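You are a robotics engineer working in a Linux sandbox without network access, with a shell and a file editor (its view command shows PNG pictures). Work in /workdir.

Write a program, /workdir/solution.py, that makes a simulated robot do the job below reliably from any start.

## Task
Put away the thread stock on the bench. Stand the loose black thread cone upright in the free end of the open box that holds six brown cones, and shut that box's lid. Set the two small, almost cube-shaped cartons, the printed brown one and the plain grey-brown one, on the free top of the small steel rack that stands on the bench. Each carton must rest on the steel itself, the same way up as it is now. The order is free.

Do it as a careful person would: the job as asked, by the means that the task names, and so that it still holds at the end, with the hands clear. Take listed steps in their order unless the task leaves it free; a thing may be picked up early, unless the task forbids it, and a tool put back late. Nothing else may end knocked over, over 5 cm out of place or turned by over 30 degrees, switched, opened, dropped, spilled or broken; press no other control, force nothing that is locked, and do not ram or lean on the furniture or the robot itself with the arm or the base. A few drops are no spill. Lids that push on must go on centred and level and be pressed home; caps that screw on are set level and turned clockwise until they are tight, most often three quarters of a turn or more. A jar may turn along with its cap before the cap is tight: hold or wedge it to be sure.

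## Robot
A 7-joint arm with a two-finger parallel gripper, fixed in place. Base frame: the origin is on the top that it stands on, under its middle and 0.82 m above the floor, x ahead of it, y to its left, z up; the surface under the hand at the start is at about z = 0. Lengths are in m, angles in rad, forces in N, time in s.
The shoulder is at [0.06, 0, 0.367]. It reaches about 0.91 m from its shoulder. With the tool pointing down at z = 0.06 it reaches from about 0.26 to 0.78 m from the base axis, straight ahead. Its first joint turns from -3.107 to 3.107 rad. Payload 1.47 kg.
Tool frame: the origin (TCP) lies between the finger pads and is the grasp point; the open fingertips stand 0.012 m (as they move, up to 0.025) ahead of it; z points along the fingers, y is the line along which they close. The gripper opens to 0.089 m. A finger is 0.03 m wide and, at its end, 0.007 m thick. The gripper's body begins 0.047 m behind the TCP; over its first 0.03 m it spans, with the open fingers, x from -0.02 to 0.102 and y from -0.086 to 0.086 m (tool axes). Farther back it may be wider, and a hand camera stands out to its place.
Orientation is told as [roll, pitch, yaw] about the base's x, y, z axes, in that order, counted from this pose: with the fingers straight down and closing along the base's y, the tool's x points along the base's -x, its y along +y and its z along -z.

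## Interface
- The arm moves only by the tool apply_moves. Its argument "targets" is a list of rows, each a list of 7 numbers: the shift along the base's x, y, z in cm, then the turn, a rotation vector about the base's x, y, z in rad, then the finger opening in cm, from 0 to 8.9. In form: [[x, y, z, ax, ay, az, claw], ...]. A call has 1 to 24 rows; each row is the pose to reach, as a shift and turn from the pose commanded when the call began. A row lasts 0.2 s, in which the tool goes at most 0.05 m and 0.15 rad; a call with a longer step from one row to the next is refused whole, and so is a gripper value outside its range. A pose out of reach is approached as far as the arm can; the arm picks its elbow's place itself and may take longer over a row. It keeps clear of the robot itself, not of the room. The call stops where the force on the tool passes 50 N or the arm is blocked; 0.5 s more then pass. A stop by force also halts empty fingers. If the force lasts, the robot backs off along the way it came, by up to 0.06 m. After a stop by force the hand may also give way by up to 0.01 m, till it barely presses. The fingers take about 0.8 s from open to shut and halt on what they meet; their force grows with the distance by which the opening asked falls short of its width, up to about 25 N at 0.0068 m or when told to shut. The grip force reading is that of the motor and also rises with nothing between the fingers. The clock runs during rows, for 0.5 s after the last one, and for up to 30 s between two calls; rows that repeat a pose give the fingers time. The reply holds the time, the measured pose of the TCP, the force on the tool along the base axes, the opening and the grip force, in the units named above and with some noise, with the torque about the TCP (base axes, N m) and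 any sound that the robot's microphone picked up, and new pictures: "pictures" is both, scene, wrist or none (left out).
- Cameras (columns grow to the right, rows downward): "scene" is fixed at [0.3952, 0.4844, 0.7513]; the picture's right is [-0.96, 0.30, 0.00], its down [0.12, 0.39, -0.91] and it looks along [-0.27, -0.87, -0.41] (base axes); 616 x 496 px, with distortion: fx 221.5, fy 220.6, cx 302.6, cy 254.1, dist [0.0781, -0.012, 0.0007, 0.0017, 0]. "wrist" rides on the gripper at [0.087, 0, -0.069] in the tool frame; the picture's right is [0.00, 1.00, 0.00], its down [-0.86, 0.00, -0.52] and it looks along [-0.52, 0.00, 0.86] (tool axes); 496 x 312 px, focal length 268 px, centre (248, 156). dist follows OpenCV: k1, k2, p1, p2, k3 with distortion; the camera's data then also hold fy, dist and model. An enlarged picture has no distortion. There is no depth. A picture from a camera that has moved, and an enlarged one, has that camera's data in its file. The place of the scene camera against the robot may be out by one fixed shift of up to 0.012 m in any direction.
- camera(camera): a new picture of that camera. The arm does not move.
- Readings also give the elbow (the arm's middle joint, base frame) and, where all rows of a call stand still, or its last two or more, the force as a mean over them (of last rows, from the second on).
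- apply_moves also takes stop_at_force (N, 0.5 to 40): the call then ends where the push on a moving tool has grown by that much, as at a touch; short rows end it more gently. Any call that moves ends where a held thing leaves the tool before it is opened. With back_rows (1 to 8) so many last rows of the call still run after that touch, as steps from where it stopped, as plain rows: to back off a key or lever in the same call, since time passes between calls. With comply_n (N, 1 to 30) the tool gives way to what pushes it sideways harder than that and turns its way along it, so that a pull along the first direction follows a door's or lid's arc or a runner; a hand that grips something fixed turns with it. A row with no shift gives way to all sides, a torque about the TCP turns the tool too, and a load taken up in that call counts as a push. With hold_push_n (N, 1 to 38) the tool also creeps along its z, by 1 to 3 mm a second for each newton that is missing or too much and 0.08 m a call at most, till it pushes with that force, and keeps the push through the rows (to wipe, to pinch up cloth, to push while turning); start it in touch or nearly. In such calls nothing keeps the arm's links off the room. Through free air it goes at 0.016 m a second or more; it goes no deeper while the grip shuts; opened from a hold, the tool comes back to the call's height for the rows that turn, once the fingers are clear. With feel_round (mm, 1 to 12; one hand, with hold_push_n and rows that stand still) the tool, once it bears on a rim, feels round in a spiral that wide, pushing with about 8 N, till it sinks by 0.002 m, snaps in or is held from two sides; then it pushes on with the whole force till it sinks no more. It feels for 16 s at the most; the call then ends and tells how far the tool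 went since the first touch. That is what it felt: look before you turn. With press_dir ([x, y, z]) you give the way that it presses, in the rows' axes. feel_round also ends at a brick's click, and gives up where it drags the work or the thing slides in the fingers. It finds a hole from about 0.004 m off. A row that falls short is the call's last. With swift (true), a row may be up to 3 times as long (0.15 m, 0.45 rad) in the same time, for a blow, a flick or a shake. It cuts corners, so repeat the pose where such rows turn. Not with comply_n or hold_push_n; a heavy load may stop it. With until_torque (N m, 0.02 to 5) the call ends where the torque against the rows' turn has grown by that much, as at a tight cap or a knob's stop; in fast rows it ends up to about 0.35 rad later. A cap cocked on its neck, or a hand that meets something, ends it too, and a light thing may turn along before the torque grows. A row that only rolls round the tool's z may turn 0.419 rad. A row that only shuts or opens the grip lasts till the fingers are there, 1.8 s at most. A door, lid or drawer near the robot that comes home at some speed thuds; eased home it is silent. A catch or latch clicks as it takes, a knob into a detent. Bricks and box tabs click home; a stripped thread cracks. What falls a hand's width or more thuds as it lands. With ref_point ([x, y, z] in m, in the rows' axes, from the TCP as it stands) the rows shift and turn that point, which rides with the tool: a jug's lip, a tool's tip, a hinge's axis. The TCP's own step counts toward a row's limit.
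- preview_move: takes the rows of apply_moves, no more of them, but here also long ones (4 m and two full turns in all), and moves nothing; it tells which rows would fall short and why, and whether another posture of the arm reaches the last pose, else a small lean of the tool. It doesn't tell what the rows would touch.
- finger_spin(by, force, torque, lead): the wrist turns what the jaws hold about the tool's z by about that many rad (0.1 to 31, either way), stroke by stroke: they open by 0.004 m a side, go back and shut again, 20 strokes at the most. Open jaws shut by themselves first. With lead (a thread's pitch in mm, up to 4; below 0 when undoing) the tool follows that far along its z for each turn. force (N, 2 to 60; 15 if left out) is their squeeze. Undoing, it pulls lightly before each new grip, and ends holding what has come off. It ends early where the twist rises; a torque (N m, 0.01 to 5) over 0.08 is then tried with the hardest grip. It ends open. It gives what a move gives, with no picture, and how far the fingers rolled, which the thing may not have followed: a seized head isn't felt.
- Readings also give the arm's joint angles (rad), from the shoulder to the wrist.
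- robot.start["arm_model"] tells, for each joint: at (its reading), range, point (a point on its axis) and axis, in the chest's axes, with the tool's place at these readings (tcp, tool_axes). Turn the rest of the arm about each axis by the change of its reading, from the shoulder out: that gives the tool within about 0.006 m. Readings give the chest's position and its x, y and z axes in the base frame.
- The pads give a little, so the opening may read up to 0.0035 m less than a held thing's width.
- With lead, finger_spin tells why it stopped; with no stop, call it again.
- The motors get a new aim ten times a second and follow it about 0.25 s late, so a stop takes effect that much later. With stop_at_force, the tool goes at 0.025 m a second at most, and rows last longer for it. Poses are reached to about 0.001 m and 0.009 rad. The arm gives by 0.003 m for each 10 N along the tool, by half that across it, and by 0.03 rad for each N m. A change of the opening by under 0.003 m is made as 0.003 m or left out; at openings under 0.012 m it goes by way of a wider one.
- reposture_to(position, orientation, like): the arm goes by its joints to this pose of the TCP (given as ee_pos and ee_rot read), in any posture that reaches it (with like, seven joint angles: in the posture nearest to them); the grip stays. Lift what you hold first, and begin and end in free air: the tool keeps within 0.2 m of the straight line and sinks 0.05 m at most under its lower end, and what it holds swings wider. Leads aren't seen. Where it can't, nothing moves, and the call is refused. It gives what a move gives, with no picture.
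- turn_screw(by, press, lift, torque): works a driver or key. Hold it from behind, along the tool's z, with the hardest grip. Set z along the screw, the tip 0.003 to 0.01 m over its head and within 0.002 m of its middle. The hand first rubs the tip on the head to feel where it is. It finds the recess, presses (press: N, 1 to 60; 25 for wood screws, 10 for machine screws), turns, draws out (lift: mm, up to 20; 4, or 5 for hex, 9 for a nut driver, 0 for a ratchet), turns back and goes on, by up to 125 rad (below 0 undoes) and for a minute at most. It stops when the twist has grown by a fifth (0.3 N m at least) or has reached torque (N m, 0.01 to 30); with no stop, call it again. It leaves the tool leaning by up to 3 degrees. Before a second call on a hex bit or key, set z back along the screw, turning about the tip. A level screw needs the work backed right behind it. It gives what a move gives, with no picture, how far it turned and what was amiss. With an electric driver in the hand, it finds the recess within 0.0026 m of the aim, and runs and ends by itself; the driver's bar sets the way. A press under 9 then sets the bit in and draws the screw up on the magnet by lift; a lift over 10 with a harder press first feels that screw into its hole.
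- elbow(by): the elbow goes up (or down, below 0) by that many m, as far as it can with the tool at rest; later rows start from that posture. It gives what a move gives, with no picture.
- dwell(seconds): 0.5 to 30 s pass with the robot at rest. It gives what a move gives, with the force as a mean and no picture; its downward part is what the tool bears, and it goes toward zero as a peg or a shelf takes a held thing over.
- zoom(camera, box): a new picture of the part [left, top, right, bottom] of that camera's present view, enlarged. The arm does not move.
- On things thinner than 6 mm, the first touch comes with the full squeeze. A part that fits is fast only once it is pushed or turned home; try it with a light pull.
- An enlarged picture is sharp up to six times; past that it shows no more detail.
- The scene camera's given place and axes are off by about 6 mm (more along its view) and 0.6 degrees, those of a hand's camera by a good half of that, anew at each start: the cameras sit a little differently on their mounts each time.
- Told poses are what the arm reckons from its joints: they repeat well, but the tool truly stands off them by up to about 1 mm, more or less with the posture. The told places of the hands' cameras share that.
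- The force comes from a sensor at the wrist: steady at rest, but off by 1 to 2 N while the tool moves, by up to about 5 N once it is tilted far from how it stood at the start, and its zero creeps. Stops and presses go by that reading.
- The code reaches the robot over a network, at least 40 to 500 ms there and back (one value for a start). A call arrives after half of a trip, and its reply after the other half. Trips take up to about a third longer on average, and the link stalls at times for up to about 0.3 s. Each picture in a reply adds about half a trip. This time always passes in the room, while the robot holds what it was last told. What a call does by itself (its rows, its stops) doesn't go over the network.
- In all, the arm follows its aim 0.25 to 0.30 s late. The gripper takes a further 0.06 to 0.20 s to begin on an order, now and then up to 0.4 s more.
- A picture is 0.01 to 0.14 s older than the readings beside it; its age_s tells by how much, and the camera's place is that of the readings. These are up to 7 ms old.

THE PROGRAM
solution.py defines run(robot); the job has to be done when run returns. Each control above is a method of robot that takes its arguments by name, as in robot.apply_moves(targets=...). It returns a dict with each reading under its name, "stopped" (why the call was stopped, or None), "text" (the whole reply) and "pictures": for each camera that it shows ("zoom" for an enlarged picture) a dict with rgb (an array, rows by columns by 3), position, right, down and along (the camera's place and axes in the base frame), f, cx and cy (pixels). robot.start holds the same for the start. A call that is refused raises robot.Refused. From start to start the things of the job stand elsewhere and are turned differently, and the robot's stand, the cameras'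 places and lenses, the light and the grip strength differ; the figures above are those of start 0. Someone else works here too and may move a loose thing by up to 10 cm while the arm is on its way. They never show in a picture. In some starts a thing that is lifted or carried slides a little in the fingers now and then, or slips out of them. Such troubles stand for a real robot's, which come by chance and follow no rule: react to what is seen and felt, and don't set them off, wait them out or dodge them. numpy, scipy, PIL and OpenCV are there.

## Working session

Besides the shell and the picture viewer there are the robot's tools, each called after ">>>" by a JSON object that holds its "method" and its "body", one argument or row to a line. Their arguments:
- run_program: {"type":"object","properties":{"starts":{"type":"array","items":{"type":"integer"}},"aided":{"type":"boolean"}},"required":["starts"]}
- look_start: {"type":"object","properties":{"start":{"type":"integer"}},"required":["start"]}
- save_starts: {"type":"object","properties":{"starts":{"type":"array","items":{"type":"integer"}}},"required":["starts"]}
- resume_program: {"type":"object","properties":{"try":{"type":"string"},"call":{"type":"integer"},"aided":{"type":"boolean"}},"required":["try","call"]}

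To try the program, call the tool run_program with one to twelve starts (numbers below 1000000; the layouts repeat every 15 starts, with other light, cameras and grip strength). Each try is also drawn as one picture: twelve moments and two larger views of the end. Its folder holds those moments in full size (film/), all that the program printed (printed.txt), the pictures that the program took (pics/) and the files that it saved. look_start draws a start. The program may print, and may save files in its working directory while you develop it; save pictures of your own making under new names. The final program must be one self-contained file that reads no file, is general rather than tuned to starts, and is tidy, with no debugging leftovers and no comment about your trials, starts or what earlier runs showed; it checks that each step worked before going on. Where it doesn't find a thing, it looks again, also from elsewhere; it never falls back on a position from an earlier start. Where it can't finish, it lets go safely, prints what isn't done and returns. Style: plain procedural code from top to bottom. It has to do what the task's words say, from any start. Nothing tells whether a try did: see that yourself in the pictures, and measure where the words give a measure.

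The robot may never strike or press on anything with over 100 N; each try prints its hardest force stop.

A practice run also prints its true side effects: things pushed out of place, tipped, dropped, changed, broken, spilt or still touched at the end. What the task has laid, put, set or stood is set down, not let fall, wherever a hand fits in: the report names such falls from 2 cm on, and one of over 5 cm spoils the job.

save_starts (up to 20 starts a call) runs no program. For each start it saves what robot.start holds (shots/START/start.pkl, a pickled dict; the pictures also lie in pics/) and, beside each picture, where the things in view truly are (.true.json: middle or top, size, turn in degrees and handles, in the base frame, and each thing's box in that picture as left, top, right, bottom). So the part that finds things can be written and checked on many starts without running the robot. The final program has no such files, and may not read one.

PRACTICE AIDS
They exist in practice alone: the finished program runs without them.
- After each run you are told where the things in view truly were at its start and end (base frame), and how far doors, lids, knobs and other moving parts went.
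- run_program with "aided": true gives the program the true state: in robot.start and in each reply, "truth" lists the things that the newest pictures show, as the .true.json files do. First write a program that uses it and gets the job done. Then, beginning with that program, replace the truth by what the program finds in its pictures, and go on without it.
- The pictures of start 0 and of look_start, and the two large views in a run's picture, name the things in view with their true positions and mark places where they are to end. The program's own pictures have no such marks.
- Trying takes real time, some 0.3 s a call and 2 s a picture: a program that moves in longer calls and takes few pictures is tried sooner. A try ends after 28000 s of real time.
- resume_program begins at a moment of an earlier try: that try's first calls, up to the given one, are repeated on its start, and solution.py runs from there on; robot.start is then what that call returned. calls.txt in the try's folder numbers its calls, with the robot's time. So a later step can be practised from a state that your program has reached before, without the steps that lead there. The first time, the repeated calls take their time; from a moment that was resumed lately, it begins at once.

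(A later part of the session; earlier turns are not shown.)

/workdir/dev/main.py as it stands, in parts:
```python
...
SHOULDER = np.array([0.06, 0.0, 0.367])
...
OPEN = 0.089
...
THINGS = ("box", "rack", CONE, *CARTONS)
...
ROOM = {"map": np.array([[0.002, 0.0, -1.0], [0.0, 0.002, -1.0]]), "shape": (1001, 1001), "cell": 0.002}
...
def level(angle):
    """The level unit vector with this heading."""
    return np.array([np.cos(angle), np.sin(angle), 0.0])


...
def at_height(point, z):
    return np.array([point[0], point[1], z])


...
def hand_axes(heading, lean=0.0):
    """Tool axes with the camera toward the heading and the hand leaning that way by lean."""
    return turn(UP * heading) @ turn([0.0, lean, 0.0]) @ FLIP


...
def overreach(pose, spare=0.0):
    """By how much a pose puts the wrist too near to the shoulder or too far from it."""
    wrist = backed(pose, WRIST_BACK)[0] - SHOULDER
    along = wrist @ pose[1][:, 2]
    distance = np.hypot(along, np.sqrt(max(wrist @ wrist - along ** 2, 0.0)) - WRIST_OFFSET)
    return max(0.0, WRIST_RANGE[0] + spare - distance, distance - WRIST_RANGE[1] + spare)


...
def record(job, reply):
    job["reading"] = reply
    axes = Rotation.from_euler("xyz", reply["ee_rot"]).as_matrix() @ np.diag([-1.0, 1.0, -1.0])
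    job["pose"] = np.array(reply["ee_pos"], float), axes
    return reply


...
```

>>> {"method": "run_program", "body": {
  "starts": [0,3,7],
  "aided": true
}}

```text
start 0: the program ran to its end; ended at 297 s after 114 calls; force stops 0; side effects: none; picture: runs/007_start0/film.png
truly, at the start (base frame, m): thread cone middle [0.55, -0.12, 0.042], turned 90.0 degrees; rack box 4 top [0.48, -0.27, 0.003], turned 90.0 degrees; lid middle [0.48, -0.337, 0.154], turned to 105.0 degrees (shut 0.0, open 130.0); Sitarvik thread box middle [0.163, -0.221, 0.05], turned 41.0 degrees; bench rack shelf top [0.112, -0.49, 0.27], turned 90.0 degrees; grey thread box middle [0.04, -0.22, 0.043], turned 90.0 degrees
truly, at the end (base frame, m): lid middle [0.48, -0.265, 0.096], turned to -0.0 degrees (shut 0.0, open 130.0); Sitarvik thread box middle [0.123, -0.529, 0.32], turned 90.0 degrees; bench rack shelf top [0.112, -0.49, 0.27], turned 90.0 degrees; grey thread box middle [0.121, -0.407, 0.313], turned 0.0 degrees; lid middle [-0.046, -0.49, 0.366], turned to -0.0 degrees (shut 0.0, open 130.0); Sitarvik box of orange thread middle [-0.041, -0.49, 0.318], turned 180.0 degrees; lid middle [-0.265, -0.49, 0.366], turned to -0.0 degrees (shut 0.0, open 130.0); Sitarvik box of blue thread middle [-0.26, -0.49, 0.318], turned -180.0 degrees
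truly, parts that move: lid turns from 0 (shut) to 130 (open) degrees: 105 at the start, -0 to 105 on the way, -0 at the end; lid turns from 0 (shut) to 130 (open) degrees: 105 at the start, -0 to 105 on the way, -0 at the end; lid turns from 0 (shut) to 130 (open) degrees: -0 at the start, -0 to -0 on the way, -0 at the end; lid turns from 0 (shut) to 130 (open) degrees: -0 at the start, -0 to -0 on the way, -0 at the end; sample drawer slides from 0 (shut) to 320 (open) mm: 0 at the start, 0 to 0 on the way, 0 at the end; lid turns from 0 (shut) to 130 (open) degrees: -0 at the start, -0 to -0 on the way, -0 at the end; lid turns from 0 (shut) to 130 (open) degrees: -0 at the start, -0 to -0 on the way, -0 at the end; stationery drawer slides from 0 (shut) to 320 (open) mm: 0 at the start, 0 to 0 on the way, 0 at the end
The job is done.

start 3: the program ran to its end; ended at 765 s after 396 calls; force stops 0; side effects: none; picture: runs/007_start3/film.png
truly, at the start (base frame, m): thread cone middle [0.12, 0.75, 0.042], turned 180.0 degrees; rack box 4 top [0.27, 0.68, 0.003], turned 180.0 degrees; lid middle [0.337, 0.68, 0.154], turned to 105.0 degrees (shut 0.0, open 130.0); Sitarvik thread box middle [0.22, 0.41, 0.05], turned 180.0 degrees; bench rack shelf top [0.49, 0.312, 0.27], turned 180.0 degrees; grey thread box middle [0.205, 0.272, 0.043], turned 149.0 degrees; thread cone middle [0.39, 0.136, 0.318], turned -53.0 degrees; lid middle [0.49, 0.153, 0.366], turned to -0.0 degrees (shut 0.0, open 130.0); Sitarvik box of orange thread middle [0.49, 0.159, 0.318], turned -90.0 degrees
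truly, at the end (base frame, m): thread cone middle [0.12, 0.75, 0.042], turned 180.0 degrees; rack box 4 top [0.27, 0.68, 0.003], turned 180.0 degrees; lid middle [0.337, 0.68, 0.154], turned to 105.0 degrees (shut 0.0, open 130.0); Sitarvik thread box middle [0.22, 0.41, 0.05], turned 180.0 degrees; bench rack shelf top [0.49, 0.312, 0.27], turned 180.0 degrees; grey thread box middle [0.205, 0.272, 0.043], turned 149.0 degrees; thread cone middle [0.295, 0.68, 0.048], turned -32.0 degrees; thread cone middle [0.247, 0.68, 0.048], turned 5.0 degrees; Sitarvik box of brown thread middle [0.27, 0.68, 0.048], turned 180.0 degrees; lid middle [0.49, 0.153, 0.366], turned to -0.0 degrees (shut 0.0, open 130.0); thread cone middle [0.295, 0.73, 0.048], turned -106.0 degrees; Sitarvik box of orange thread middle [0.49, 0.159, 0.318], turned -90.0 degrees; thread cone middle [0.247, 0.73, 0.048], turned -69.0 degrees
truly, parts that move: lid turns from 0 (shut) to 130 (open) degrees: 105 at the start, 105 to 105 on the way, 105 at the end; lid turns from 0 (shut) to 130 (open) degrees: -0 at the start, -0 to -0 on the way, -0 at the end; lid turns from 0 (shut) to 130 (open) degrees: -0 at the start, -0 to -0 on the way, -0 at the end; lid turns from 0 (shut) to 130 (open) degrees: -0 at the start, -0 to -0 on the way, -0 at the end; lid turns from 0 (shut) to 130 (open) degrees: 105 at the start, 105 to 105 on the way, 105 at the end
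black cone: the arm fell short
black cone: the arm fell short
black cone: the arm fell short
black cone: the arm fell short
black cone: the arm fell short
black cone: the arm fell short
printed brown carton: the arm fell short
printed brown carton: the arm fell short
printed brown carton: the arm fell short
printed brown carton: the arm fell short
printed brown carton: the arm fell short
printed brown carton: the arm fell short
plain grey carton: the arm fell short
plain grey carton: the arm fell short
plain grey carton: the arm fell short
plain grey carton: the arm fell short
plain grey carton: the arm fell short
plain grey carton: the arm fell short
Not done: black cone, lid, printed brown carton, plain grey carton

start 7: the program ran to its end; ended at 343 s after 153 calls; force stops 1, the hardest at 50 N; side effects: none; picture: runs/007_start7/film.png
truly, at the start (base frame, m): thread cone middle [0.12, 0.25, 0.042], turned 180.0 degrees; lid middle [0.337, 0.18, 0.154], turned to 105.0 degrees (shut 0.0, open 130.0); Sitarvik thread box middle [0.224, -0.097, 0.05], turned 74.0 degrees; bench rack shelf top [0.49, -0.188, 0.27], turned 180.0 degrees; grey thread box middle [0.21, -0.24, 0.043], turned 171.0 degrees
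truly, at the end (base frame, m): lid middle [0.265, 0.18, 0.096], turned to -0.0 degrees (shut 0.0, open 130.0); Sitarvik thread box middle [0.408, -0.178, 0.32], turned -1.0 degrees; bench rack shelf top [0.49, -0.188, 0.27], turned 180.0 degrees; grey thread box middle [0.53, -0.177, 0.313], turned 89.0 degrees; lid middle [0.49, -0.347, 0.366], turned to -0.0 degrees (shut 0.0, open 130.0); Sitarvik box of orange thread middle [0.49, -0.341, 0.318], turned -90.0 degrees; lid middle [0.49, -0.566, 0.366], turned to -0.0 degrees (shut 0.0, open 130.0); Sitarvik box of blue thread middle [0.49, -0.56, 0.318], turned -90.0 degrees
truly, parts that move: lid turns from 0 (shut) to 130 (open) degrees: 105 at the start, -0 to 105 on the way, -0 at the end; lid turns from 0 (shut) to 130 (open) degrees: 105 at the start, -0 to 105 on the way, -0 at the end; lid turns from 0 (shut) to 130 (open) degrees: -0 at the start, -0 to -0 on the way, -0 at the end; lid turns from 0 (shut) to 130 (open) degrees: -0 at the start, -0 to -0 on the way, -0 at the end; lid turns from 0 (shut) to 130 (open) degrees: -0 at the start, -0 to -0 on the way, -0 at the end; lid turns from 0 (shut) to 130 (open) degrees: -0 at the start, -0 to -0 on the way, -0 at the end; lid turns from 0 (shut) to 130 (open) degrees: -0 at the start, -0 to -0 on the way, -0 at the end; lid turns from 0 (shut) to 130 (open) degrees: -0 at the start, -0 to -0 on the way, -0 at the end
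printed brown carton: stopped in row 4: the force on the tool passed its limit at 50 N (the readings are from after the stop); the commanded pose is now the measured one
The job is done.
```

```bash
cd /workdir; cut -c1-250 runs/007_start7/log.txt | sed -n '28,400p' | grep -v "^> surface" | sed 's/ rot=\[[^]]*\]//' | cut -c1-215 | tail -n +1 | head -175
```

```text
  [23] t=38.0 pos=[0.1127, 0.4162, 0.5501] F=[0.1, -0.2, 0.5] w=0.0 g=22.8 J=[0.969, -0.126, 0.644, 1.553, -0.326, 1.745, 1.676]  
  [24] t=43.3 pos=[0.0988, 0.31, 0.5498] F=[-0.2, 0.2, -0.4] w=0.0 g=22.5 J=[1.325, -0.452, -0.037, 1.838, 0.201, 1.789, -0.963]  
  [25] t=45.4 pos=[0.0955, 0.2773, 0.5499] F=[-0.4, 0.3, -0.4] w=0.0 g=22.4 J=[1.464, -0.552, -0.234, 1.929, 0.284, 1.819, -1.689]  
  [26] t=46.2 pos=[0.096, 0.2776, 0.55] F=[-0.2, 0.5, -0.4] w=0.0 g=22.4 J=[1.463, -0.55, -0.236, 1.927, 0.284, 1.819, -1.689]  
  [27] t=48.0 pos=[0.1702, 0.2576, 0.5501] F=[-0.4, 0.5, -0.3] w=0.0 g=22.5 J=[1.368, -0.583, -0.333, 1.932, 0.216, 1.791, -1.602]  
  [28] t=48.8 pos=[0.1694, 0.2578, 0.55] F=[-0.4, 0.4, -0.5] w=0.0 g=22.9 J=[1.367, -0.585, -0.332, 1.934, 0.218, 1.789, -1.6]  
  [29] t=50.5 pos=[0.2373, 0.2171, 0.5503] F=[-0.3, 0.3, -0.2] w=0.0 g=22.9 J=[1.243, -0.614, -0.426, 1.934, 0.169, 1.778, -1.536]  
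  [30] t=51.3 pos=[0.2369, 0.2174, 0.5502] F=[-0.4, 0.4, -0.2] w=0.0 g=23.2 J=[1.243, -0.614, -0.424, 1.934, 0.169, 1.778, -1.536]  
  [31] t=53.1 pos=[0.2888, 0.1607, 0.5501] F=[-0.2, 0.1, 0.1] w=0.0 g=22.6 J=[1.11, -0.663, -0.492, 1.943, 0.105, 1.761, -1.456]  
  [32] t=53.9 pos=[0.2888, 0.1607, 0.5501] F=[-0.3, 0.2, 0.0] w=0.0 g=22.2 J=[1.112, -0.663, -0.492, 1.943, 0.103, 1.763, -1.457]  
  [33] t=55.6 pos=[0.3253, 0.0915, 0.5498] F=[-0.3, 0.1, 0.4] w=0.0 g=23.1 J=[0.991, -0.723, -0.564, 1.944, 0.031, 1.751, -1.361]  
  [34] t=56.4 pos=[0.3252, 0.092, 0.5498] F=[-0.4, 0.3, 0.3] w=0.0 g=22.8 J=[0.991, -0.721, -0.564, 1.944, 0.031, 1.751, -1.361]  
  [35] t=58.1 pos=[0.3388, 0.0154, 0.5506] F=[-0.1, 0.2, 0.3] w=0.0 g=22.2 J=[0.845, -0.778, -0.609, 1.939, -0.035, 1.759, -1.278]  
  [36] t=58.9 pos=[0.3389, 0.0154, 0.5502] F=[-0.1, 0.5, 0.2] w=0.0 g=22.7 J=[0.845, -0.778, -0.609, 1.939, -0.037, 1.759, -1.279]  
  [37] t=60.6 pos=[0.3329, -0.0614, 0.5499] F=[-0.1, 0.1, 0.4] w=0.0 g=22.7 J=[0.702, -0.85, -0.648, 1.939, -0.108, 1.765, -1.176]  
  [38] t=61.4 pos=[0.333, -0.0612, 0.5498] F=[-0.2, 0.2, 0.3] w=0.0 g=23.0 J=[0.702, -0.848, -0.648, 1.939, -0.108, 1.765, -1.178]  
  [39] t=63.1 pos=[0.3062, -0.1352, 0.5506] F=[-0.1, -0.1, 0.5] w=0.0 g=22.8 J=[0.539, -0.918, -0.674, 1.934, -0.176, 1.778, -1.101]  
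  [40] t=63.9 pos=[0.3064, -0.1348, 0.5505] F=[0.1, 0.0, 0.6] w=0.0 g=22.7 J=[0.539, -0.916, -0.672, 1.934, -0.176, 1.778, -1.101]  
  [41] t=65.7 pos=[0.2591, -0.1966, 0.5492] F=[-0.2, 0.2, 0.5] w=0.0 g=22.5 J=[0.37, -1.0, -0.681, 1.939, -0.248, 1.794, -0.993]  
  [42] t=66.5 pos=[0.2594, -0.1962, 0.5492] F=[-0.2, 0.2, 0.5] w=0.0 g=22.4 J=[0.372, -0.998, -0.679, 1.939, -0.248, 1.796, -0.993]  
  [43] t=68.3 pos=[0.1972, -0.2436, 0.5505] F=[-0.3, 0.1, 0.6] w=0.0 g=22.9 J=[0.199, -1.061, -0.681, 1.922, -0.312, 1.834, -0.918]  
  [44] t=69.1 pos=[0.1975, -0.2435, 0.5506] F=[-0.3, 0.2, 0.4] w=0.0 g=22.2 J=[0.199, -1.059, -0.681, 1.922, -0.314, 1.834, -0.918]  
  [45] t=83.2 pos=[0.3331, 0.0454, 0.4194] F=[0.1, -0.2, 0.6] w=0.0 g=22.9 J=[0.195, -1.077, -0.021, 2.681, -0.026, 1.143, 0.026]  
  [46] t=84.0 pos=[0.3328, 0.0451, 0.4197] F=[-0.1, 0.0, 0.6] w=0.0 g=22.6 J=[0.197, -1.079, -0.023, 2.681, -0.024, 1.145, 0.024]  
  [47] t=86.3 pos=[0.2695, 0.1802, 0.4203] F=[-0.3, -0.1, 0.6] w=0.0 g=22.7 J=[0.541, -1.093, 0.106, 2.683, 0.145, 1.15, -0.134]  
  [48] t=87.1 pos=[0.2695, 0.1801, 0.4199] F=[-0.2, -0.1, 0.6] w=0.0 g=22.9 J=[0.541, -1.093, 0.105, 2.684, 0.145, 1.15, -0.133]  
  [49] t=89.2 pos=[0.1464, 0.2627, 0.4199] F=[-0.2, 0.0, 0.6] w=0.0 g=22.6 J=[0.885, -1.121, 0.227, 2.676, 0.311, 1.189, -0.293]  
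  [50] t=90.0 pos=[0.1469, 0.2626, 0.4197] F=[-0.2, 0.2, 0.4] w=0.0 g=22.6 J=[0.883, -1.121, 0.225, 2.676, 0.311, 1.189, -0.293]  
> read_scene (26.7s) (array([ 0.0018,  0.0001, -0.0036, -0.0006,  0.0049,  0.0009]), {'box': {'score': 0.7910528779029846, 'top': array([0.2697, 0.1799, 0.097 ]), 'angle': np.float64(1.5682151636132806), 'free_way':
> plan_cone (2.2s) [0.1216 0.251  0.068 ] head=90 lean=-0.00 roll=0.24
  [51] t=115.3 pos=[0.1469, 0.2626, 0.4197] F=[-0.1, 0.2, 0.6] w=0.0645 g=0.0 J=[0.883, -1.121, 0.225, 2.676, 0.311, 1.189, -0.293]  
  [52] t=117.6 pos=[0.1215, 0.2512, 0.2182] F=[-0.1, 0.8, 0.2] w=0.0645 g=0.0 J=[0.974, -0.641, 0.398, 2.901, 0.311, 0.869, -0.476]  
  [53] t=118.8 pos=[0.1216, 0.2514, 0.2186] F=[0.0, 0.3, 0.1] w=0.0645 g=0.0 J=[0.972, -0.641, 0.398, 2.901, 0.311, 0.871, -0.475]  
  [54] t=119.6 pos=[0.1216, 0.2514, 0.2186] F=[0.0, 0.3, 0.0] w=0.0645 g=0.1 J=[0.972, -0.641, 0.398, 2.901, 0.311, 0.871, -0.475]  
> confirm_tube (0.0s) (array([0.1206, 0.2515, 0.083 ]), array([-0.001 ,  0.0005,  0.    ]))
  [55] t=121.8 pos=[0.1207, 0.2515, 0.1376] F=[0.1, 0.4, 0.0] w=0.0645 g=0.2 J=[0.946, -0.309, 0.489, 2.986, 0.325, 0.447, -0.457]  
  [56] t=122.6 pos=[0.1207, 0.2514, 0.1377] F=[0.0, 0.3, 0.1] w=0.0645 g=0.0 J=[0.946, -0.311, 0.487, 2.988, 0.326, 0.447, -0.457]  
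> confirm_tube (0.0s) (array([0.1211, 0.2525, 0.083 ]), array([0.0005, 0.001 , 0.    ]))
  [57] t=126.5 pos=[0.1211, 0.2522, 0.0684] F=[0.0, 0.4, 0.1] w=0.0645 g=0.1 J=[0.918, 0.126, 0.283, 2.953, -0.433, 0.073, 0.063]  
  [58] t=128.1 pos=[0.1211, 0.2522, 0.0684] F=[0.0, 0.3, -0.2] w=0.0377 g=27.8 J=[0.951, 0.126, 0.248, 2.951, -0.464, 0.073, 0.093]  
      TRUTH thread cone ([0.121, 0.25, 0.042], 180.0, 1, None)
  [59] t=130.7 pos=[0.121, 0.2519, 0.1882] F=[0.0, 0.2, -0.6] w=0.0377 g=27.9 J=[0.881, -0.564, 0.541, 2.939, 0.417, 0.742, -0.532]  
      TRUTH thread cone ([0.121, 0.25, 0.162], 180.0, 1, None)
  [60] t=135.4 pos=[0.2693, 0.1059, 0.2104] F=[-0.1, 0.3, -0.4] w=0.0377 g=28.3 J=[0.787, -0.749, -0.382, 2.988, -0.333, 0.89, -2.429]  
      TRUTH thread cone ([0.273, 0.106, 0.184], -90.0, 1, None)
  [61] t=136.2 pos=[0.2692, 0.1061, 0.2106] F=[-0.2, 0.1, -0.6] w=0.0377 g=28.0 J=[0.787, -0.749, -0.382, 2.988, -0.333, 0.89, -2.428]  
> confirm_outline (1.7s) ({'score': 0.5168829560279846, 'top': array([0.2682, 0.178 , 0.097 ]), 'angle': np.float64(1.5642082724729687)}, array([-0.0015, -0.002 ,  0.    ]))
  [62] t=139.3 pos=[0.2684, 0.1034, 0.1906] F=[-0.2, 0.3, -0.8] w=0.0377 g=27.9 J=[0.78, -0.677, -0.403, 3.014, -0.351, 0.805, -2.424]  
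      TRUTH thread cone ([0.271, 0.103, 0.164], -90.0, 1, None)
  [63] t=144.3 pos=[0.2682, 0.1038, 0.1282] F=[-0.2, 0.4, -0.6] w=0.0377 g=28.5 J=[0.798, -0.354, -0.466, 3.063, -0.387, 0.433, -2.421]  
      TRUTH thread cone ([0.271, 0.104, 0.102], -90.0, 1, None)
  [64] t=149.2 pos=[0.2692, 0.1036, 0.071] F=[-0.1, 0.4, -0.5] w=0.0377 g=27.1 J=[0.902, 0.056, -0.342, 3.042, 0.302, 0.058, -2.875]  stopped in row 21: the force on the tool changed by as much as was asked; the com
      TRUTH thread cone ([0.272, 0.104, 0.046], -90.0, 0, None)
  [65] t=150.6 pos=[0.2683, 0.1035, 0.0711] F=[0.1, 0.2, 0.0] w=0.0515 g=0.0 J=[0.906, 0.054, -0.342, 3.044, 0.3, 0.056, -2.869]  
  [66] t=153.2 pos=[0.2687, 0.1033, 0.1413] F=[-0.2, 0.1, -0.2] w=0.0515 g=0.0 J=[0.892, -0.456, -0.595, 3.051, -0.506, 0.539, -2.342]  
> set_down (0.0s) [0.268  0.1039 0.071 ] head=180 lean=-0.00 roll=2.68
  [67] t=155.1 pos=[0.2681, 0.1043, 0.2212] F=[-0.4, 0.2, 0.0] w=0.0515 g=0.0 J=[0.881, -0.817, -0.476, 2.965, -0.419, 0.974, -2.356]  
  [68] t=155.9 pos=[0.268, 0.1041, 0.2208] F=[-0.1, 0.5, -0.2] w=0.0515 g=0.0 J=[0.881, -0.815, -0.478, 2.967, -0.419, 0.974, -2.356]  
> confirm_tube (0.0s) (array([0.27  , 0.1049, 0.086 ]), array([0.002, 0.001, 0.   ]))
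> plan_lid_sweep (0.5s) ('[0.4128 0.1776 0.1794] head=180 lean=0.00 roll=2.67', array([0.2362, 0.178 , 0.15  ]))
  [69] t=158.1 pos=[0.268, 0.1041, 0.2208] F=[0.1, 0.3, -0.1] w=0.0 g=22.7 J=[0.881, -0.815, -0.478, 2.967, -0.419, 0.974, -2.356]  
  [70] t=160.7 pos=[0.4128, 0.1777, 0.2591] F=[-0.2, 0.3, 0.3] w=0.0 g=22.3 J=[1.105, -0.194, -0.625, 2.416, -0.148, 0.89, -2.559]  
  [71] t=164.9 pos=[0.4129, 0.1773, 0.1798] F=[-0.3, 0.4, 0.2] w=0.0 g=22.8 J=[1.108, 0.014, -0.644, 2.51, 0.023, 0.62, -2.688]  
  [72] t=169.9 pos=[0.2385, 0.1781, 0.1518] F=[-0.2, 0.3, 0.1] w=0.0 g=22.4 J=[1.108, -0.403, -0.412, 2.998, -0.319, 0.538, -2.14]  
      TRUTH lid ([0.323, 0.18, 0.098], None, None, 16.0)
  [73] t=170.6 pos=[0.2364, 0.1785, 0.15] F=[0.2, 0.4, 0.2] w=0.0 g=23.0 J=[1.11, -0.398, -0.41, 3.004, -0.318, 0.527, -2.135]  
      TRUTH lid ([0.323, 0.18, 0.098], None, None, 14.8)
  [74] t=173.9 pos=[0.2363, 0.1787, 0.1232] F=[-0.7, 0.4, 1.5] w=0.0 g=21.8 J=[1.141, -0.25, -0.443, 3.014, -0.291, 0.368, -2.161] thud stopped in row 14: the force on the tool changed by as much as was asked; the c
  [75] t=176.7 pos=[0.2369, 0.1782, 0.253] F=[-0.1, 0.1, -0.2] w=0.0 g=22.8 J=[1.101, -0.756, -0.323, 2.864, -0.255, 1.021, -2.143]  
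  [76] t=177.5 pos=[0.237, 0.1782, 0.2527] F=[-0.2, 0.3, -0.2] w=0.0 g=22.3 J=[1.101, -0.754, -0.323, 2.864, -0.255, 1.019, -2.143]  
  [77] t=179.3 pos=[0.2366, 0.1183, 0.2527] F=[0.0, 0.5, 0.0] w=0.0 g=23.0 J=[0.958, -0.991, -0.382, 2.958, -0.344, 1.162, -2.26]  
  [78] t=180.1 pos=[0.2365, 0.1185, 0.2527] F=[0.0, 0.4, 0.0] w=0.0 g=22.4 J=[0.958, -0.99, -0.382, 2.957, -0.342, 1.162, -2.258]  
> plan_carton (0.2s) ('printed brown carton', np.float64(-0.0165), '[ 0.2049 -0.0918  0.075 ] head=-16 lean=0.20 roll=0.29')
> plan_carton (0.3s) ('plain grey carton', np.float64(0.0133), '[ 0.2105 -0.2387  0.06  ] head=-10 lean=-0.10 roll=0.83')
> plan_carton (0.3s) ('plain grey carton', np.float64(0.0133), '[ 0.2105 -0.2387  0.06  ] head=-10 lean=-0.10 roll=0.83')
  [79] t=182.8 pos=[0.2365, 0.1185, 0.2526] F=[-0.1, 0.5, 0.0] w=0.0889 g=0.1 J=[0.958, -0.99, -0.382, 2.957, -0.342, 1.162, -2.258]  
  [80] t=187.9 pos=[0.2801, -0.1259, 0.3299] F=[-0.2, 0.5, -0.1] w=0.0889 g=0.0 J=[0.014, -0.942, -0.461, 2.7, -0.339, 1.288, -1.087]  
  [81] t=191.1 pos=[0.1952, -0.2363, 0.2088] F=[-0.2, 0.1, 0.1] w=0.0889 g=0.0 J=[-0.431, -0.721, -0.775, 2.906, -0.572, 0.819, -0.503]  
  [82] t=192.3 pos=[0.1966, -0.2362, 0.2098] F=[-0.2, 0.1, -0.1] w=0.0889 g=0.1 J=[-0.433, -0.728, -0.777, 2.909, -0.571, 0.815, -0.506]  
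  [83] t=193.1 pos=[0.1965, -0.2362, 0.2098] F=[-0.3, 0.1, -0.1] w=0.0889 g=0.0 J=[-0.433, -0.728, -0.777, 2.909, -0.571, 0.815, -0.506]  
> confirm_outline (0.6s) ({'score': 0.6651507616043091, 'top': array([ 0.2111, -0.2383,  0.081 ]), 'angle': np.float64(-0.18726646259971447)}, array([0.0006, 0.0004, 0.    ]))
  [84] t=195.7 pos=[0.2031, -0.2367, 0.1391] F=[-0.2, 0.2, 0.2] w=0.0889 g=0.1 J=[-0.29, -0.367, -0.972, 2.958, -0.565, 0.405, -0.529]  
  [85] t=196.5 pos=[0.2031, -0.2368, 0.1393] F=[-0.1, 0.2, 0.0] w=0.0889 g=0.0 J=[-0.291, -0.368, -0.97, 2.958, -0.567, 0.405, -0.529]  
> confirm_outline (0.6s) ({'score': 0.5362074375152588, 'top': array([ 0.211 , -0.2393,  0.081 ]), 'angle': np.float64(-0.15636676870013977)}, array([-0.0001, -0.001 ,  0.    ]))
  [86] t=201.2 pos=[0.2107, -0.2391, 0.0601] F=[-0.3, 0.1, 0.2] w=0.0889 g=0.1 J=[1.667, -0.227, -2.845, 2.918, -0.342, -0.047, -0.681]  
  [87] t=202.6 pos=[0.2108, -0.2392, 0.0604] F=[-0.4, -0.1, 0.8] w=0.0788 g=10.7 J=[1.665, -0.225, -2.843, 2.918, -0.342, -0.047, -0.681]  
  [88] t=205.5 pos=[0.2105, -0.2389, 0.1799] F=[-0.1, 0.2, -2.1] w=0.0788 g=10.0 J=[-0.422, -0.525, -0.761, 2.923, -0.492, 0.611, -0.553]  
      TRUTH grey thread box ([0.209, -0.239, 0.162], 171.0, 0, None)
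  [89] t=211.1 pos=[0.4289, -0.2309, 0.4803] F=[-0.5, 0.4, -2.2] w=0.0788 g=10.6 J=[-0.415, -0.176, -0.105, 1.801, -0.063, 1.468, 0.627]  
      TRUTH grey thread box ([0.429, -0.229, 0.462], 115.0, 2, None)
  [90] t=213.5 pos=[0.5282, -0.178, 0.3887] F=[-0.3, 0.3, -2.2] w=0.0788 g=10.5 J=[-0.326, 0.052, 0.002, 1.81, -0.094, 1.255, 1.285]  
      TRUTH grey thread box ([0.529, -0.177, 0.371], 89.0, 0, None)
  [91] t=214.9 pos=[0.5297, -0.1782, 0.3699] F=[-0.2, 0.3, -2.4] w=0.0788 g=10.7 J=[-0.326, 0.058, 0.0, 1.861, -0.094, 1.192, 1.288]  
      TRUTH grey thread box ([0.53, -0.177, 0.352], 89.0, 1, None)
  [92] t=218.7 pos=[0.5294, -0.1785, 0.3313] F=[-0.4, 0.3, -1.9] w=0.0788 g=10.1 J=[-0.325, 0.082, -0.003, 1.943, -0.099, 1.087, 1.299]  stopped in row 16: the force on the tool changed by as much as was asked; the 
      TRUTH grey thread box ([0.53, -0.177, 0.313], 89.0, 0, None)
  [93] t=219.9 pos=[0.5293, -0.1786, 0.3313] F=[-0.1, 0.4, -0.2] w=0.0889 g=0.0 J=[-0.325, 0.082, -0.003, 1.943, -0.099, 1.087, 1.299]  
  [94] t=222.5 pos=[0.5294, -0.1783, 0.4012] F=[-0.1, 0.2, -0.1] w=0.0889 g=0.0 J=[-0.318, 0.049, -0.007, 1.78, -0.091, 1.281, 1.281]  
> set_down (0.0s) [ 0.5292 -0.1781  0.3294] head=-90 lean=-0.10 roll=-1.22
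  [95] t=224.3 pos=[0.529, -0.1701, 0.4489] F=[-0.3, 0.4, -0.4] w=0.0889 g=0.1 J=[-0.305, 0.051, 0.0, 1.641, -0.091, 1.426, 1.286]  
  [96] t=225.1 pos=[0.5289, -0.1703, 0.4488] F=[-0.1, 0.4, -0.3] w=0.0889 g=0.1 J=[-0.305, 0.051, 0.0, 1.641, -0.091, 1.426, 1.286]  
> confirm_outline (0.5s) ({'score': 0.6834746599197388, 'top': array([ 0.5302, -0.1764,  0.35  ]), 'angle': np.float64(1.5580627893946155)}, array([0.001, 0.002, 0.   ]))
> plan_carton (0.3s) ('printed brown carton', np.float64(-0.0165), '[ 0.2049 -0.0918  0.075 ] head=-16 lean=0.20 roll=0.29')
> plan_carton (0.3s) ('printed brown carton', np.float64(-0.0165), '[ 0.2049 -0.0918  0.075 ] head=-16 lean=0.20 roll=0.29')
  [97] t=227.2 pos=[0.5289, -0.1703, 0.4488] F=[-0.2, 0.3, -0.2] w=0.0889 g=0.2 J=[-0.305, 0.051, 0.0, 1.641, -0.091, 1.426, 1.286]  
  [98] t=231.1 pos=[0.2341, -0.1006, 0.2219] F=[-0.1, 0.3, -0.1] w=0.0889 g=0.1 J=[-0.239, -0.7, -0.257, 2.908, -0.216, 1.126, -0.028]  
  [99] t=232.3 pos=[0.2341, -0.1006, 0.222] F=[-0.3, 0.3, -0.3] w=0.0889 g=0.0 J=[-0.239, -0.698, -0.264, 2.906, -0.213, 1.127, -0.035]  
  [100] t=233.1 pos=[0.2341, -0.1006, 0.222] F=[-0.3, 0.5, -0.4] w=0.0889 g=0.0 J=[-0.239, -0.698, -0.264, 2.908, -0.213, 1.127, -0.035]  
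> confirm_outline (0.8s) ({'score': 0.7913457751274109, 'top': array([ 0.2226, -0.0954,  0.096 ]), 'angle': np.float64(-0.28325957145940284)}, array([-0.0015,  0.002 ,  0.    ]))
  [101] t=235.2 pos=[0.2299, -0.0987, 0.2063] F=[-0.1, 0.3, -0.3] w=0.0889 g=0.1 J=[-0.251, -0.7, -0.274, 2.958, -0.227, 1.061, -0.037]  stopped in row 4: the force on the tool passed its limit at 50 N (the readings
printed brown carton: stopped in row 4: the force on the tool passed its limit at 50 N (the readings are from after the stop); the commanded pose is now the measured one
> plan_carton (0.3s) ('printed brown carton', np.float64(-0.0199), '[ 0.2226 -0.0954  0.075 ] head=-16 lean=0.10 roll=0.25')
  [102] t=238.7 pos=[0.2303, -0.0985, 0.327] F=[-0.2, 0.5, -0.2] w=0.0889 g=0.1 J=[-0.232, -0.862, -0.197, 2.684, -0.157, 1.499, -0.042]  
  [103] t=240.5 pos=[0.2303, -0.0985, 0.3269] F=[-0.3, 0.4, 0.0] w=0.0 g=22.5 J=[-0.232, -0.86, -0.199, 2.684, -0.157, 1.499, -0.042]  
  [104] t=245.5 pos=[0.3108, -0.3369, 0.55] F=[-0.5, 0.5, -0.5] w=0.0 g=22.2 J=[-0.747, -0.094, 0.049, 1.543, -0.387, 1.773, 1.738]  
  [105] t=246.3 pos=[0.3108, -0.3365, 0.5498] F=[-0.5, 0.7, -0.6] w=0.0 g=22.6 J=[-0.747, -0.096, 0.049, 1.545, -0.389, 1.772, 1.737]  
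  [106] t=248.3 pos=[0.397, -0.2505, 0.5497] F=[-0.5, 0.4, -0.9] w=0.0 g=22.6 J=[-0.604, -0.098, 0.185, 1.545, -0.379, 1.768, 1.73]  
  [107] t=249.1 pos=[0.3967, -0.251, 0.5497] F=[-0.3, 0.4, -0.8] w=0.0 g=22.5 J=[-0.604, -0.096, 0.185, 1.545, -0.379, 1.768, 1.73]  
  [108] t=251.1 pos=[0.4553, -0.1428, 0.5504] F=[0.1, 0.5, -1.0] w=0.0 g=22.6 J=[-0.457, -0.096, 0.323, 1.539, -0.372, 1.768, 1.724]  
  [109] t=251.8 pos=[0.4552, -0.1432, 0.5505] F=[-0.1, 0.5, -0.8] w=0.0 g=23.0 J=[-0.459, -0.096, 0.321, 1.539, -0.37, 1.768, 1.724]  
  [110] t=253.8 pos=[0.479, -0.0241, 0.55] F=[-0.5, 0.1, -0.8] w=0.0 g=22.6 J=[-0.316, -0.11, 0.454, 1.55, -0.356, 1.756, 1.705]  
  [111] t=254.6 pos=[0.4791, -0.024, 0.55] F=[-0.3, 0.2, -0.6] w=0.0 g=22.4 J=[-0.316, -0.108, 0.454, 1.55, -0.354, 1.758, 1.707]  
  [112] t=256.6 pos=[0.4684, 0.0977, 0.5498] F=[-0.3, 0.0, -0.3] w=0.0 g=22.3 J=[-0.176, -0.12, 0.586, 1.552, -0.333, 1.749, 1.689]  
  [113] t=257.4 pos=[0.4684, 0.0972, 0.5496] F=[-0.3, 0.2, -0.4] w=0.0 g=22.8 J=[-0.176, -0.12, 0.585, 1.552, -0.332, 1.749, 1.689]  
  [114] t=259.4 pos=[0.4238, 0.2108, 0.5506] F=[-0.1, 0.2, -0.3] w=0.0 g=23.1 J=[-0.038, -0.131, 0.721, 1.548, -0.316, 1.744, 1.67]  
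  [115] t=260.2 pos=[0.4239, 0.2106, 0.5504] F=[-0.3, 0.2, -0.3] w=0.0 g=23.0 J=[-0.04, -0.131, 0.721, 1.55, -0.316, 1.744, 1.67]  
  [116] t=262.2 pos=[0.3475, 0.3064, 0.5505] F=[-0.3, 0.1, 0.0] w=0.0 g=22.9 J=[0.093, -0.147, 0.859, 1.543, -0.291, 1.744, 1.656]  
  [117] t=263.0 pos=[0.348, 0.3061, 0.5504] F=[-0.3, 0.0, -0.1] w=0.0 g=22.9 J=[0.091, -0.147, 0.857, 1.543, -0.29, 1.744, 1.655]  
  [118] t=265.0 pos=[0.2471, 0.3753, 0.549] F=[-0.1, 0.0, 0.0] w=0.0 g=23.2 J=[0.169, -0.22, 1.004, 1.564, -0.218, 1.712, 1.595]  
  [119] t=265.8 pos=[0.2472, 0.3753, 0.5493] F=[-0.1, 0.0, 0.2] w=0.0 g=22.7 J=[0.168, -0.218, 1.004, 1.564, -0.218, 1.712, 1.595]  
  [120] t=271.1 pos=[0.2011, 0.2829, 0.55] F=[-0.3, 0.1, -0.2] w=0.0 g=23.3 J=[0.679, -0.454, 0.178, 1.822, 0.271, 1.81, -0.983]  
  [121] t=273.3 pos=[0.185, 0.2498, 0.5505] F=[-0.6, 0.2, -0.5] w=0.0 g=22.6 J=[0.85, -0.529, -0.063, 1.916, 0.361, 1.862, -1.791]  
  [122] t=274.1 pos=[0.1852, 0.25, 0.5503] F=[-0.4, 0.2, -0.6] w=0.0 g=22.7 J=[0.85, -0.529, -0.063, 1.916, 0.361, 1.862, -1.789]  
  [123] t=275.9 pos=[0.252, 0.2039, 0.5496] F=[-0.3, 0.3, -0.3] w=0.0 g=22.9 J=[0.737, -0.541, -0.173, 1.925, 0.311, 1.831, -1.726]  
  [124] t=276.6 pos=[0.2518, 0.2043, 0.5498] F=[-0.4, 0.5, -0.3] w=0.0 g=22.3 J=[0.737, -0.539, -0.171, 1.925, 0.311, 1.831, -1.726]  
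  [125] t=278.5 pos=[0.3026, 0.1401, 0.5495] F=[-0.6, 0.2, 0.0] w=0.0 g=22.9 J=[0.618, -0.565, -0.279, 1.934, 0.262, 1.803, -1.651]  
  [126] t=279.3 pos=[0.3024, 0.1405, 0.5497] F=[-0.5, 0.2, 0.0] w=0.0 g=22.9 J=[0.618, -0.565, -0.279, 1.934, 0.262, 1.803, -1.651]  
  [127] t=281.1 pos=[0.3318, 0.0644, 0.5497] F=[-0.3, 0.1, 0.0] w=0.0 g=22.3 J=[0.501, -0.6, -0.374, 1.939, 0.194, 1.784, -1.581]  
  [128] t=281.9 pos=[0.3317, 0.0648, 0.5499] F=[-0.5, 0.0, 0.1] w=0.0 g=22.9 J=[0.501, -0.6, -0.372, 1.937, 0.194, 1.784, -1.581]  
  [129] t=283.7 pos=[0.34, -0.0164, 0.5504] F=[-0.5, 0.1, 0.4] w=0.0 g=22.7 J=[0.375, -0.637, -0.463, 1.937, 0.136, 1.77, -1.489]  
  [130] t=284.5 pos=[0.3401, -0.0163, 0.5503] F=[-0.6, 0.0, 0.3] w=0.0 g=22.5 J=[0.375, -0.637, -0.463, 1.936, 0.136, 1.77, -1.491]  
  [131] t=286.3 pos=[0.3231, -0.0953, 0.5497] F=[-0.5, 0.0, 0.5] w=0.0 g=22.3 J=[0.244, -0.691, -0.538, 1.939, 0.066, 1.761, -1.405]  
  [132] t=287.1 pos=[0.3231, -0.095, 0.5497] F=[-0.5, 0.0, 0.5] w=0.0 g=22.6 J=[0.244, -0.691, -0.538, 1.939, 0.066, 1.761, -1.405]  
  [133] t=288.9 pos=[0.2844, -0.167, 0.5504] F=[-0.5, 0.0, 0.3] w=0.0 g=23.1 J=[0.098, -0.759, -0.593, 1.944, -0.007, 1.752, -1.309]  
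  [134] t=289.7 pos=[0.2847, -0.1669, 0.5505] F=[-0.5, -0.1, 0.5] w=0.0 g=23.3 J=[0.099, -0.759, -0.592, 1.943, -0.007, 1.752, -1.309]  
  [135] t=291.5 pos=[0.2276, -0.2253, 0.5501] F=[-0.1, -0.2, 0.6] w=0.0 g=22.8 J=[-0.051, -0.824, -0.639, 1.939, -0.084, 1.759, -1.218]  
  [136] t=292.3 pos=[0.2279, -0.225, 0.55] F=[0.0, 0.1, 0.5] w=0.0 g=22.4 J=[-0.051, -0.822, -0.637, 1.939, -0.084, 1.759, -1.218]  
> read_scene (10.0s) (array([ 0.0019,  0.0001, -0.0038, -0.0004,  0.005 ,  0.0008]), {'box': {'score': 0.7910528779029846, 'top': array([0.2682, 0.178 , 0.097 ]), 'angle': np.float64(1.5682151636132806), 'free_way':
> plan_carton (0.3s) ('printed brown carton', np.float64(-0.0183), '[ 0.205  -0.0898  0.075 ] head=-16 lean=0.20 roll=0.27')
> plan_carton (0.3s) ('printed brown carton', np.float64(-0.0183), '[ 0.205  -0.0898  0.075 ] head=-16 lean=0.20 roll=0.27')
  [137] t=305.5 pos=[0.228, -0.225, 0.5499] F=[-0.2, -0.1, 0.5] w=0.0876 g=0.1 J=[-0.051, -0.822, -0.637, 1.939, -0.084, 1.759, -1.218]  
  [138] t=308.9 pos=[0.233, -0.0978, 0.2218] F=[-0.6, 0.0, -0.4] w=0.0876 g=0.1 J=[-0.379, -0.686, -0.101, 2.913, -0.108, 1.119, -0.101]  
  [139] t=310.1 pos=[0.2341, -0.0977, 0.2221] F=[-0.7, 0.2, -0.4] w=0.0876 g=0.0 J=[-0.377, -0.696, -0.105, 2.918, -0.11, 1.114, -0.11]  
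  [140] t=310.9 pos=[0.2342, -0.0978, 0.2222] F=[-0.7, 0.1, -0.4] w=0.0876 g=0.0 J=[-0.377, -0.696, -0.105, 2.918, -0.11, 1.114, -0.11]  
> confirm_outline (0.8s) ({'score': 0.7919620275497437, 'top': array([ 0.2226, -0.0955,  0.096 ]), 'angle': np.float64(-0.28325957145940284)}, array([-0.0016, -0.0001,  0.    ]))
  [141] t=313.7 pos=[0.2177, -0.0953, 0.1535] F=[-0.5, 0.2, -0.4] w=0.0876 g=0.0 J=[-0.403, -0.529, -0.131, 3.058, -0.152, 0.812, -0.11]  
  [142] t=314.5 pos=[0.2177, -0.0953, 0.1536] F=[-0.5, 0.2, -0.3] w=0.0876 g=0.0 J=[-0.403, -0.531, -0.129, 3.058, -0.152, 0.812, -0.11]  
> confirm_outline (0.8s) ({'score': 0.795142412185669, 'top': array([ 0.222 , -0.0958,  0.096 ]), 'angle': np.float64(-0.2698131700797714)}, array([-0.0006, -0.0003,  0.    ]))
  [143] t=319.7 pos=[0.2036, -0.0904, 0.0745] F=[-0.3, 0.2, -0.6] w=0.0876 g=0.1 J=[-0.438, -0.08, -0.136, 3.11, -0.23, 0.312, -0.073]  
  [144] t=321.1 pos=[0.2036, -0.0903, 0.0747] F=[-0.8, 0.7, 1.1] w=0.0741 g=11.1 J=[-0.44, -0.082, -0.136, 3.11, -0.232, 0.312, -0.07]  
  [145] t=323.7 pos=[0.2026, -0.0907, 0.195] F=[-0.5, 0.2, -2.7] w=0.0741 g=10.7 J=[-0.408, -0.791, -0.126, 3.049, -0.148, 1.082, -0.129]  
      TRUTH Sitarvik thread box ([0.223, -0.097, 0.17], 74.0, 0, None)
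  [146] t=329.0 pos=[0.4083, -0.158, 0.4035] F=[-0.7, 0.0, -2.6] w=0.0741 g=11.4 J=[-0.574, -0.251, 0.038, 2.075, 0.182, 1.421, 1.007]  
      TRUTH Sitarvik thread box ([0.409, -0.179, 0.379], -1.0, 0, None)
  [147] t=330.3 pos=[0.407, -0.1573, 0.3837] F=[-0.4, 0.0, -2.3] w=0.0741 g=11.5 J=[-0.571, -0.253, 0.037, 2.133, 0.183, 1.365, 0.997]  
      TRUTH Sitarvik thread box ([0.407, -0.178, 0.359], -1.0, 0, None)
  [148] t=334.3 pos=[0.4072, -0.1572, 0.3446] F=[-0.5, -0.2, -2.2] w=0.0741 g=11.3 J=[-0.565, -0.234, 0.038, 2.225, 0.188, 1.253, 0.981]  stopped in row 17: the force on the tool changed by as much as was asked; the
      TRUTH Sitarvik thread box ([0.407, -0.178, 0.32], -1.0, 0, None)
  [149] t=335.7 pos=[0.4072, -0.1573, 0.3445] F=[-0.7, 0.0, -0.1] w=0.0876 g=0.0 J=[-0.565, -0.23, 0.035, 2.222, 0.195, 1.258, 0.974]  
  [150] t=338.2 pos=[0.4072, -0.1578, 0.4144] F=[-0.6, 0.2, 0.0] w=0.0876 g=0.2 J=[-0.564, -0.253, 0.024, 2.046, 0.185, 1.456, 1.005]  
> set_down (0.0s) [ 0.4076 -0.1581  0.3437] head=-90 lean=0.20 roll=-1.15
  [151] t=340.1 pos=[0.4077, -0.1738, 0.462] F=[-0.7, 0.1, -0.4] w=0.0876 g=0.0 J=[-0.572, -0.216, 0.002, 1.874, 0.168, 1.588, 1.002]  
  [152] t=340.8 pos=[0.4074, -0.1739, 0.4621] F=[-0.6, 0.4, -0.1] w=0.0876 g=0.1 J=[-0.572, -0.218, 0.002, 1.876, 0.168, 1.588, 1.002]  
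> confirm_outline (0.9s) ({'score': 0.6788239479064941, 'top': array([ 0.4072, -0.1753,  0.365 ]), 'angle': np.float64(1.566789435654587)}, array([0.   , 0.002, 0.   ]))
  [153] t=343.3 pos=[0.4073, -0.1735, 0.5119] F=[-0.7, 0.2, -0.2] w=0.0876 g=0.1 J=[-0.569, -0.183, -0.005, 1.696, 0.168, 1.73, 1.023]  
```

```bash
cd /workdir; grep -n -m1 -B8 "fell short" runs/007_start3/log.txt | cut -c1-230; grep "^>" runs/007_start0/log.txt | cut -c1-260
```

```text
36-  [31] t=54.5 pos=[0.321, 0.0994, 0.551] rot=[0.002, 0.398, -1.201] F=[0.6, 1.2, -1.5] w=0.0 g=20.0 J=[1.819, -1.197, -0.653, 1.906, -0.438, 1.913, -0.749]  
37-  [32] t=56.3 pos=[0.3394, 0.0237, 0.5494] rot=[0.0, 0.403, -1.485] F=[0.4, 1.5, -1.3] w=0.0 g=20.0 J=[1.644, -1.274, -0.628, 1.899, -0.503, 1.962, -0.654]  
38-  [33] t=57.1 pos=[0.3393, 0.0239, 0.5494] rot=[0.0, 0.401, -1.492] F=[0.6, 1.5, -1.4] w=0.0 g=20.3 J=[1.641, -1.272, -0.627, 1.902, -0.503, 1.958, -0.649]  
39-  [34] t=58.9 pos=[0.3349, -0.0534, 0.5502] rot=[-0.001, 0.4, -1.763] F=[-0.2, 1.6, -0.6] w=0.0 g=20.3 J=[1.457, -1.326, -0.597, 1.885, -0.552, 2.014, -0.578]  
40-  [35] t=59.8 pos=[0.335, -0.053, 0.5501] rot=[-0.001, 0.398, -1.763] F=[0.1, 1.6, -1.0] w=0.0 g=20.0 J=[1.457, -1.326, -0.597, 1.885, -0.552, 2.014, -0.579]  
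41-  [36] t=70.3 pos=[0.3756, 0.5106, 0.4199] rot=[-0.002, 0.401, -2.119] F=[-0.2, 1.6, -0.1] w=0.0 g=20.5 J=[2.943, -0.496, -1.67, 1.747, -0.661, 0.993, 0.408]  
42-  [37] t=71.1 pos=[0.3752, 0.5102, 0.4198] rot=[-0.002, 0.401, -2.119] F=[-0.2, 1.6, -0.2] w=0.0 g=20.3 J=[2.941, -0.496, -1.669, 1.751, -0.661, 0.993, 0.408]  
43-  [38] t=72.8 pos=[0.2987, 0.5483, 0.4201] rot=[-0.005, 0.409, -1.981] F=[0.1, 1.4, -0.4] w=0.0 g=20.6 J=[3.058, -0.597, -1.578, 1.751, -0.789, 1.047, 0.483]  
44:> read_scene SETBACK the arm fell short
> surface_height (0.0s) (np.float64(0.27000000000000013), np.float32(0.7981766))
> read_scene (23.9s) (array([-0.0017, -0.0021,  0.0051, -0.0004,  0.0047,  0.0058]), {'box': {'score': 0.7934530377388, 'top': array([ 0.4798, -0.269 ,  0.097 ]), 'angle': np.float64(-0.0025811631816159072), 'free_way': array([-1.    ,  0.0026, -0.    ]), 'fre
> plan_cone (2.5s) [ 0.5503 -0.1193  0.068 ] head=-60 lean=-0.00 roll=-0.81
> confirm_tube (0.0s) (array([ 0.5508, -0.1198,  0.083 ]), array([ 0.0005, -0.0005,  0.    ]))
> confirm_tube (0.0s) (array([ 0.5503, -0.1203,  0.083 ]), array([-0.0005, -0.0005,  0.    ]))
> confirm_outline (1.6s) ({'score': 0.5258889198303223, 'top': array([ 0.4793, -0.2685,  0.097 ]), 'angle': np.float64(0.002138591938043867)}, array([-0.0005,  0.0005,  0.    ]))
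> set_down (0.0s) [ 0.405  -0.2683  0.071 ] head=90 lean=-0.00 roll=2.23
> confirm_tube (0.0s) (array([ 0.4045, -0.2648,  0.086 ]), array([-0.0005,  0.0035,  0.    ]))
> plan_lid_sweep (0.5s) ('[ 0.479  -0.4131  0.1794] head=90 lean=0.00 roll=2.35', array([ 0.4794, -0.2365,  0.15  ]))
> surface_height (0.0s) (np.float64(0.09700000000000002), np.float32(0.78734654))
> plan_carton (0.3s) ('printed brown carton', np.float64(0.0171), '[ 0.162  -0.2206  0.075 ] head=-49 lean=-0.00 roll=0.27')
> plan_carton (0.3s) ('plain grey carton', np.float64(-0.0094), '[ 0.0397 -0.2383  0.06  ] head=-89 lean=-0.00 roll=0.10')
> plan_carton (0.3s) ('printed brown carton', np.float64(0.0171), '[ 0.162  -0.2206  0.075 ] head=-49 lean=-0.00 roll=0.27')
> confirm_outline (0.9s) ({'score': 0.6655667424201965, 'top': array([ 0.1624, -0.2202,  0.096 ]), 'angle': np.float64(-0.8417649320975891)}, array([0.0004, 0.0003, 0.    ]))
> confirm_outline (0.9s) ({'score': 0.6883155107498169, 'top': array([ 0.1618, -0.2188,  0.096 ]), 'angle': np.float64(-0.8632251157578442)}, array([-0.0006,  0.0014,  0.    ]))
> set_down (0.0s) [ 0.12   -0.5283  0.345 ] head=0 lean=-0.00 roll=1.46
> confirm_outline (0.8s) ({'score': 0.6956387162208557, 'top': array([ 0.1218, -0.5278,  0.366 ]), 'angle': np.float64(0.004719755119659836)}, array([0.0005, 0.001 , 0.    ]))
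> plan_carton (0.3s) ('plain grey carton', np.float64(0.0099), '[ 0.0393 -0.2183  0.06  ] head=-89 lean=-0.00 roll=0.11')
> plan_carton (0.3s) ('plain grey carton', np.float64(0.0099), '[ 0.0393 -0.2183  0.06  ] head=-89 lean=-0.00 roll=0.11')
> confirm_outline (0.6s) ({'score': 0.7899205088615417, 'top': array([ 0.0403, -0.2198,  0.081 ]), 'angle': np.float64(1.5667894356545893)}, array([ 0.001 , -0.0015,  0.    ]))
> confirm_outline (0.6s) ({'score': 0.7805421352386475, 'top': array([ 0.0393, -0.2198,  0.081 ]), 'angle': np.float64(1.571509190774249)}, array([-0.001, -0.   ,  0.   ]))
> set_down (0.0s) [ 0.1219 -0.4065  0.3302] head=-180 lean=0.01 roll=-1.72
> confirm_outline (0.6s) ({'score': 0.7209420204162598, 'top': array([ 0.1198, -0.4067,  0.351 ]), 'angle': np.float64(-0.021460183660255108)}, array([-0.0015,  0.0001,  0.    ]))
```

```bash
cd /workdir; cat > dev/t3.py <<'E'

def told(pose):
    return dict(position=pose[0].tolist(), orientation=Rotation.from_matrix(pose[1] @ np.diag([-1.0, 1.0, -1.0])).as_euler("xyz").tolist())
def _run(robot):
    scene = dict.fromkeys(THINGS) | {"other cones": [], "clutter": np.zeros(ROOM["shape"], np.float32)}
    job = {"robot": robot, "scene": scene, "opening": OPEN, "mount": np.zeros(6), "held": None, "done": set(), "failed poses": []}
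    record(job, robot.start)
    print([j["range"] for j in robot.start["arm_model"]["joints"]] if isinstance(robot.start["arm_model"], dict) and "joints" in robot.start["arm_model"] else robot.start["arm_model"])
    for r, b, z, roll, lean in [(0.42, -0.9, 0.55, -1.57, -0.4), (0.42, -0.6, 0.55, -1.57, -0.4), (0.42, 0.6, 0.55, -1.57, -0.4), (0.28, 0.6, 0.55, 1.57, -0.4), (0.28, 0.3, 0.55, 1.57, -0.4), (0.28, -0.6, 0.55, 1.57, -0.4),
                                (0.4, -0.6, 0.3, 2.5, 0), (0.25, -0.6, 0.3, 0, 0)]:
        pose = (at_height(SHOULDER, z) + r * level(b), hand_axes(b + roll, lean))
        J = job["reading"]["joint angles"]
        t = time.time()
        try:
            rep = record(job, robot.reposture_to(**told(pose), like=[b, J[1], 0.0, J[3], 0.0, J[5], -roll]))
            print("b", b, "err", job["pose"][0] - pose[0], Rotation.from_matrix(job["pose"][1] @ pose[1].T).magnitude(), rep["text"].split("\n")[-1], time.time() - t)
        except robot.Refused as e:
            print("refused", e)
    for roll in (0, 1.57):
      for lean in (0, -0.15, 0.15):
        for r in (0.2, 0.18, 0.16, 0.14):
            p, A = job["pose"]
            poses = [(at_height(SHOULDER, z) + r * level(-0.6), hand_axes(-0.6 + roll, lean)) for z in (0.3, 0.25, 0.2, 0.16, 0.13, 0.1, 0.08, 0.06)]
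            rows = [[*((q - p) * 100), *Rotation.from_matrix(a @ A.T).as_rotvec(), 8.9] for q, a in poses]
            rep = robot.preview_move(targets=np.array(rows).tolist())
            print(roll, lean, r, round(max(overreach(q) for q in poses), 3), rep["text"][:230].replace("\n", " | "))
E
cat dev/main.py dev/tail.py dev/t3.py > solution.py
```

```text
(no output)
```

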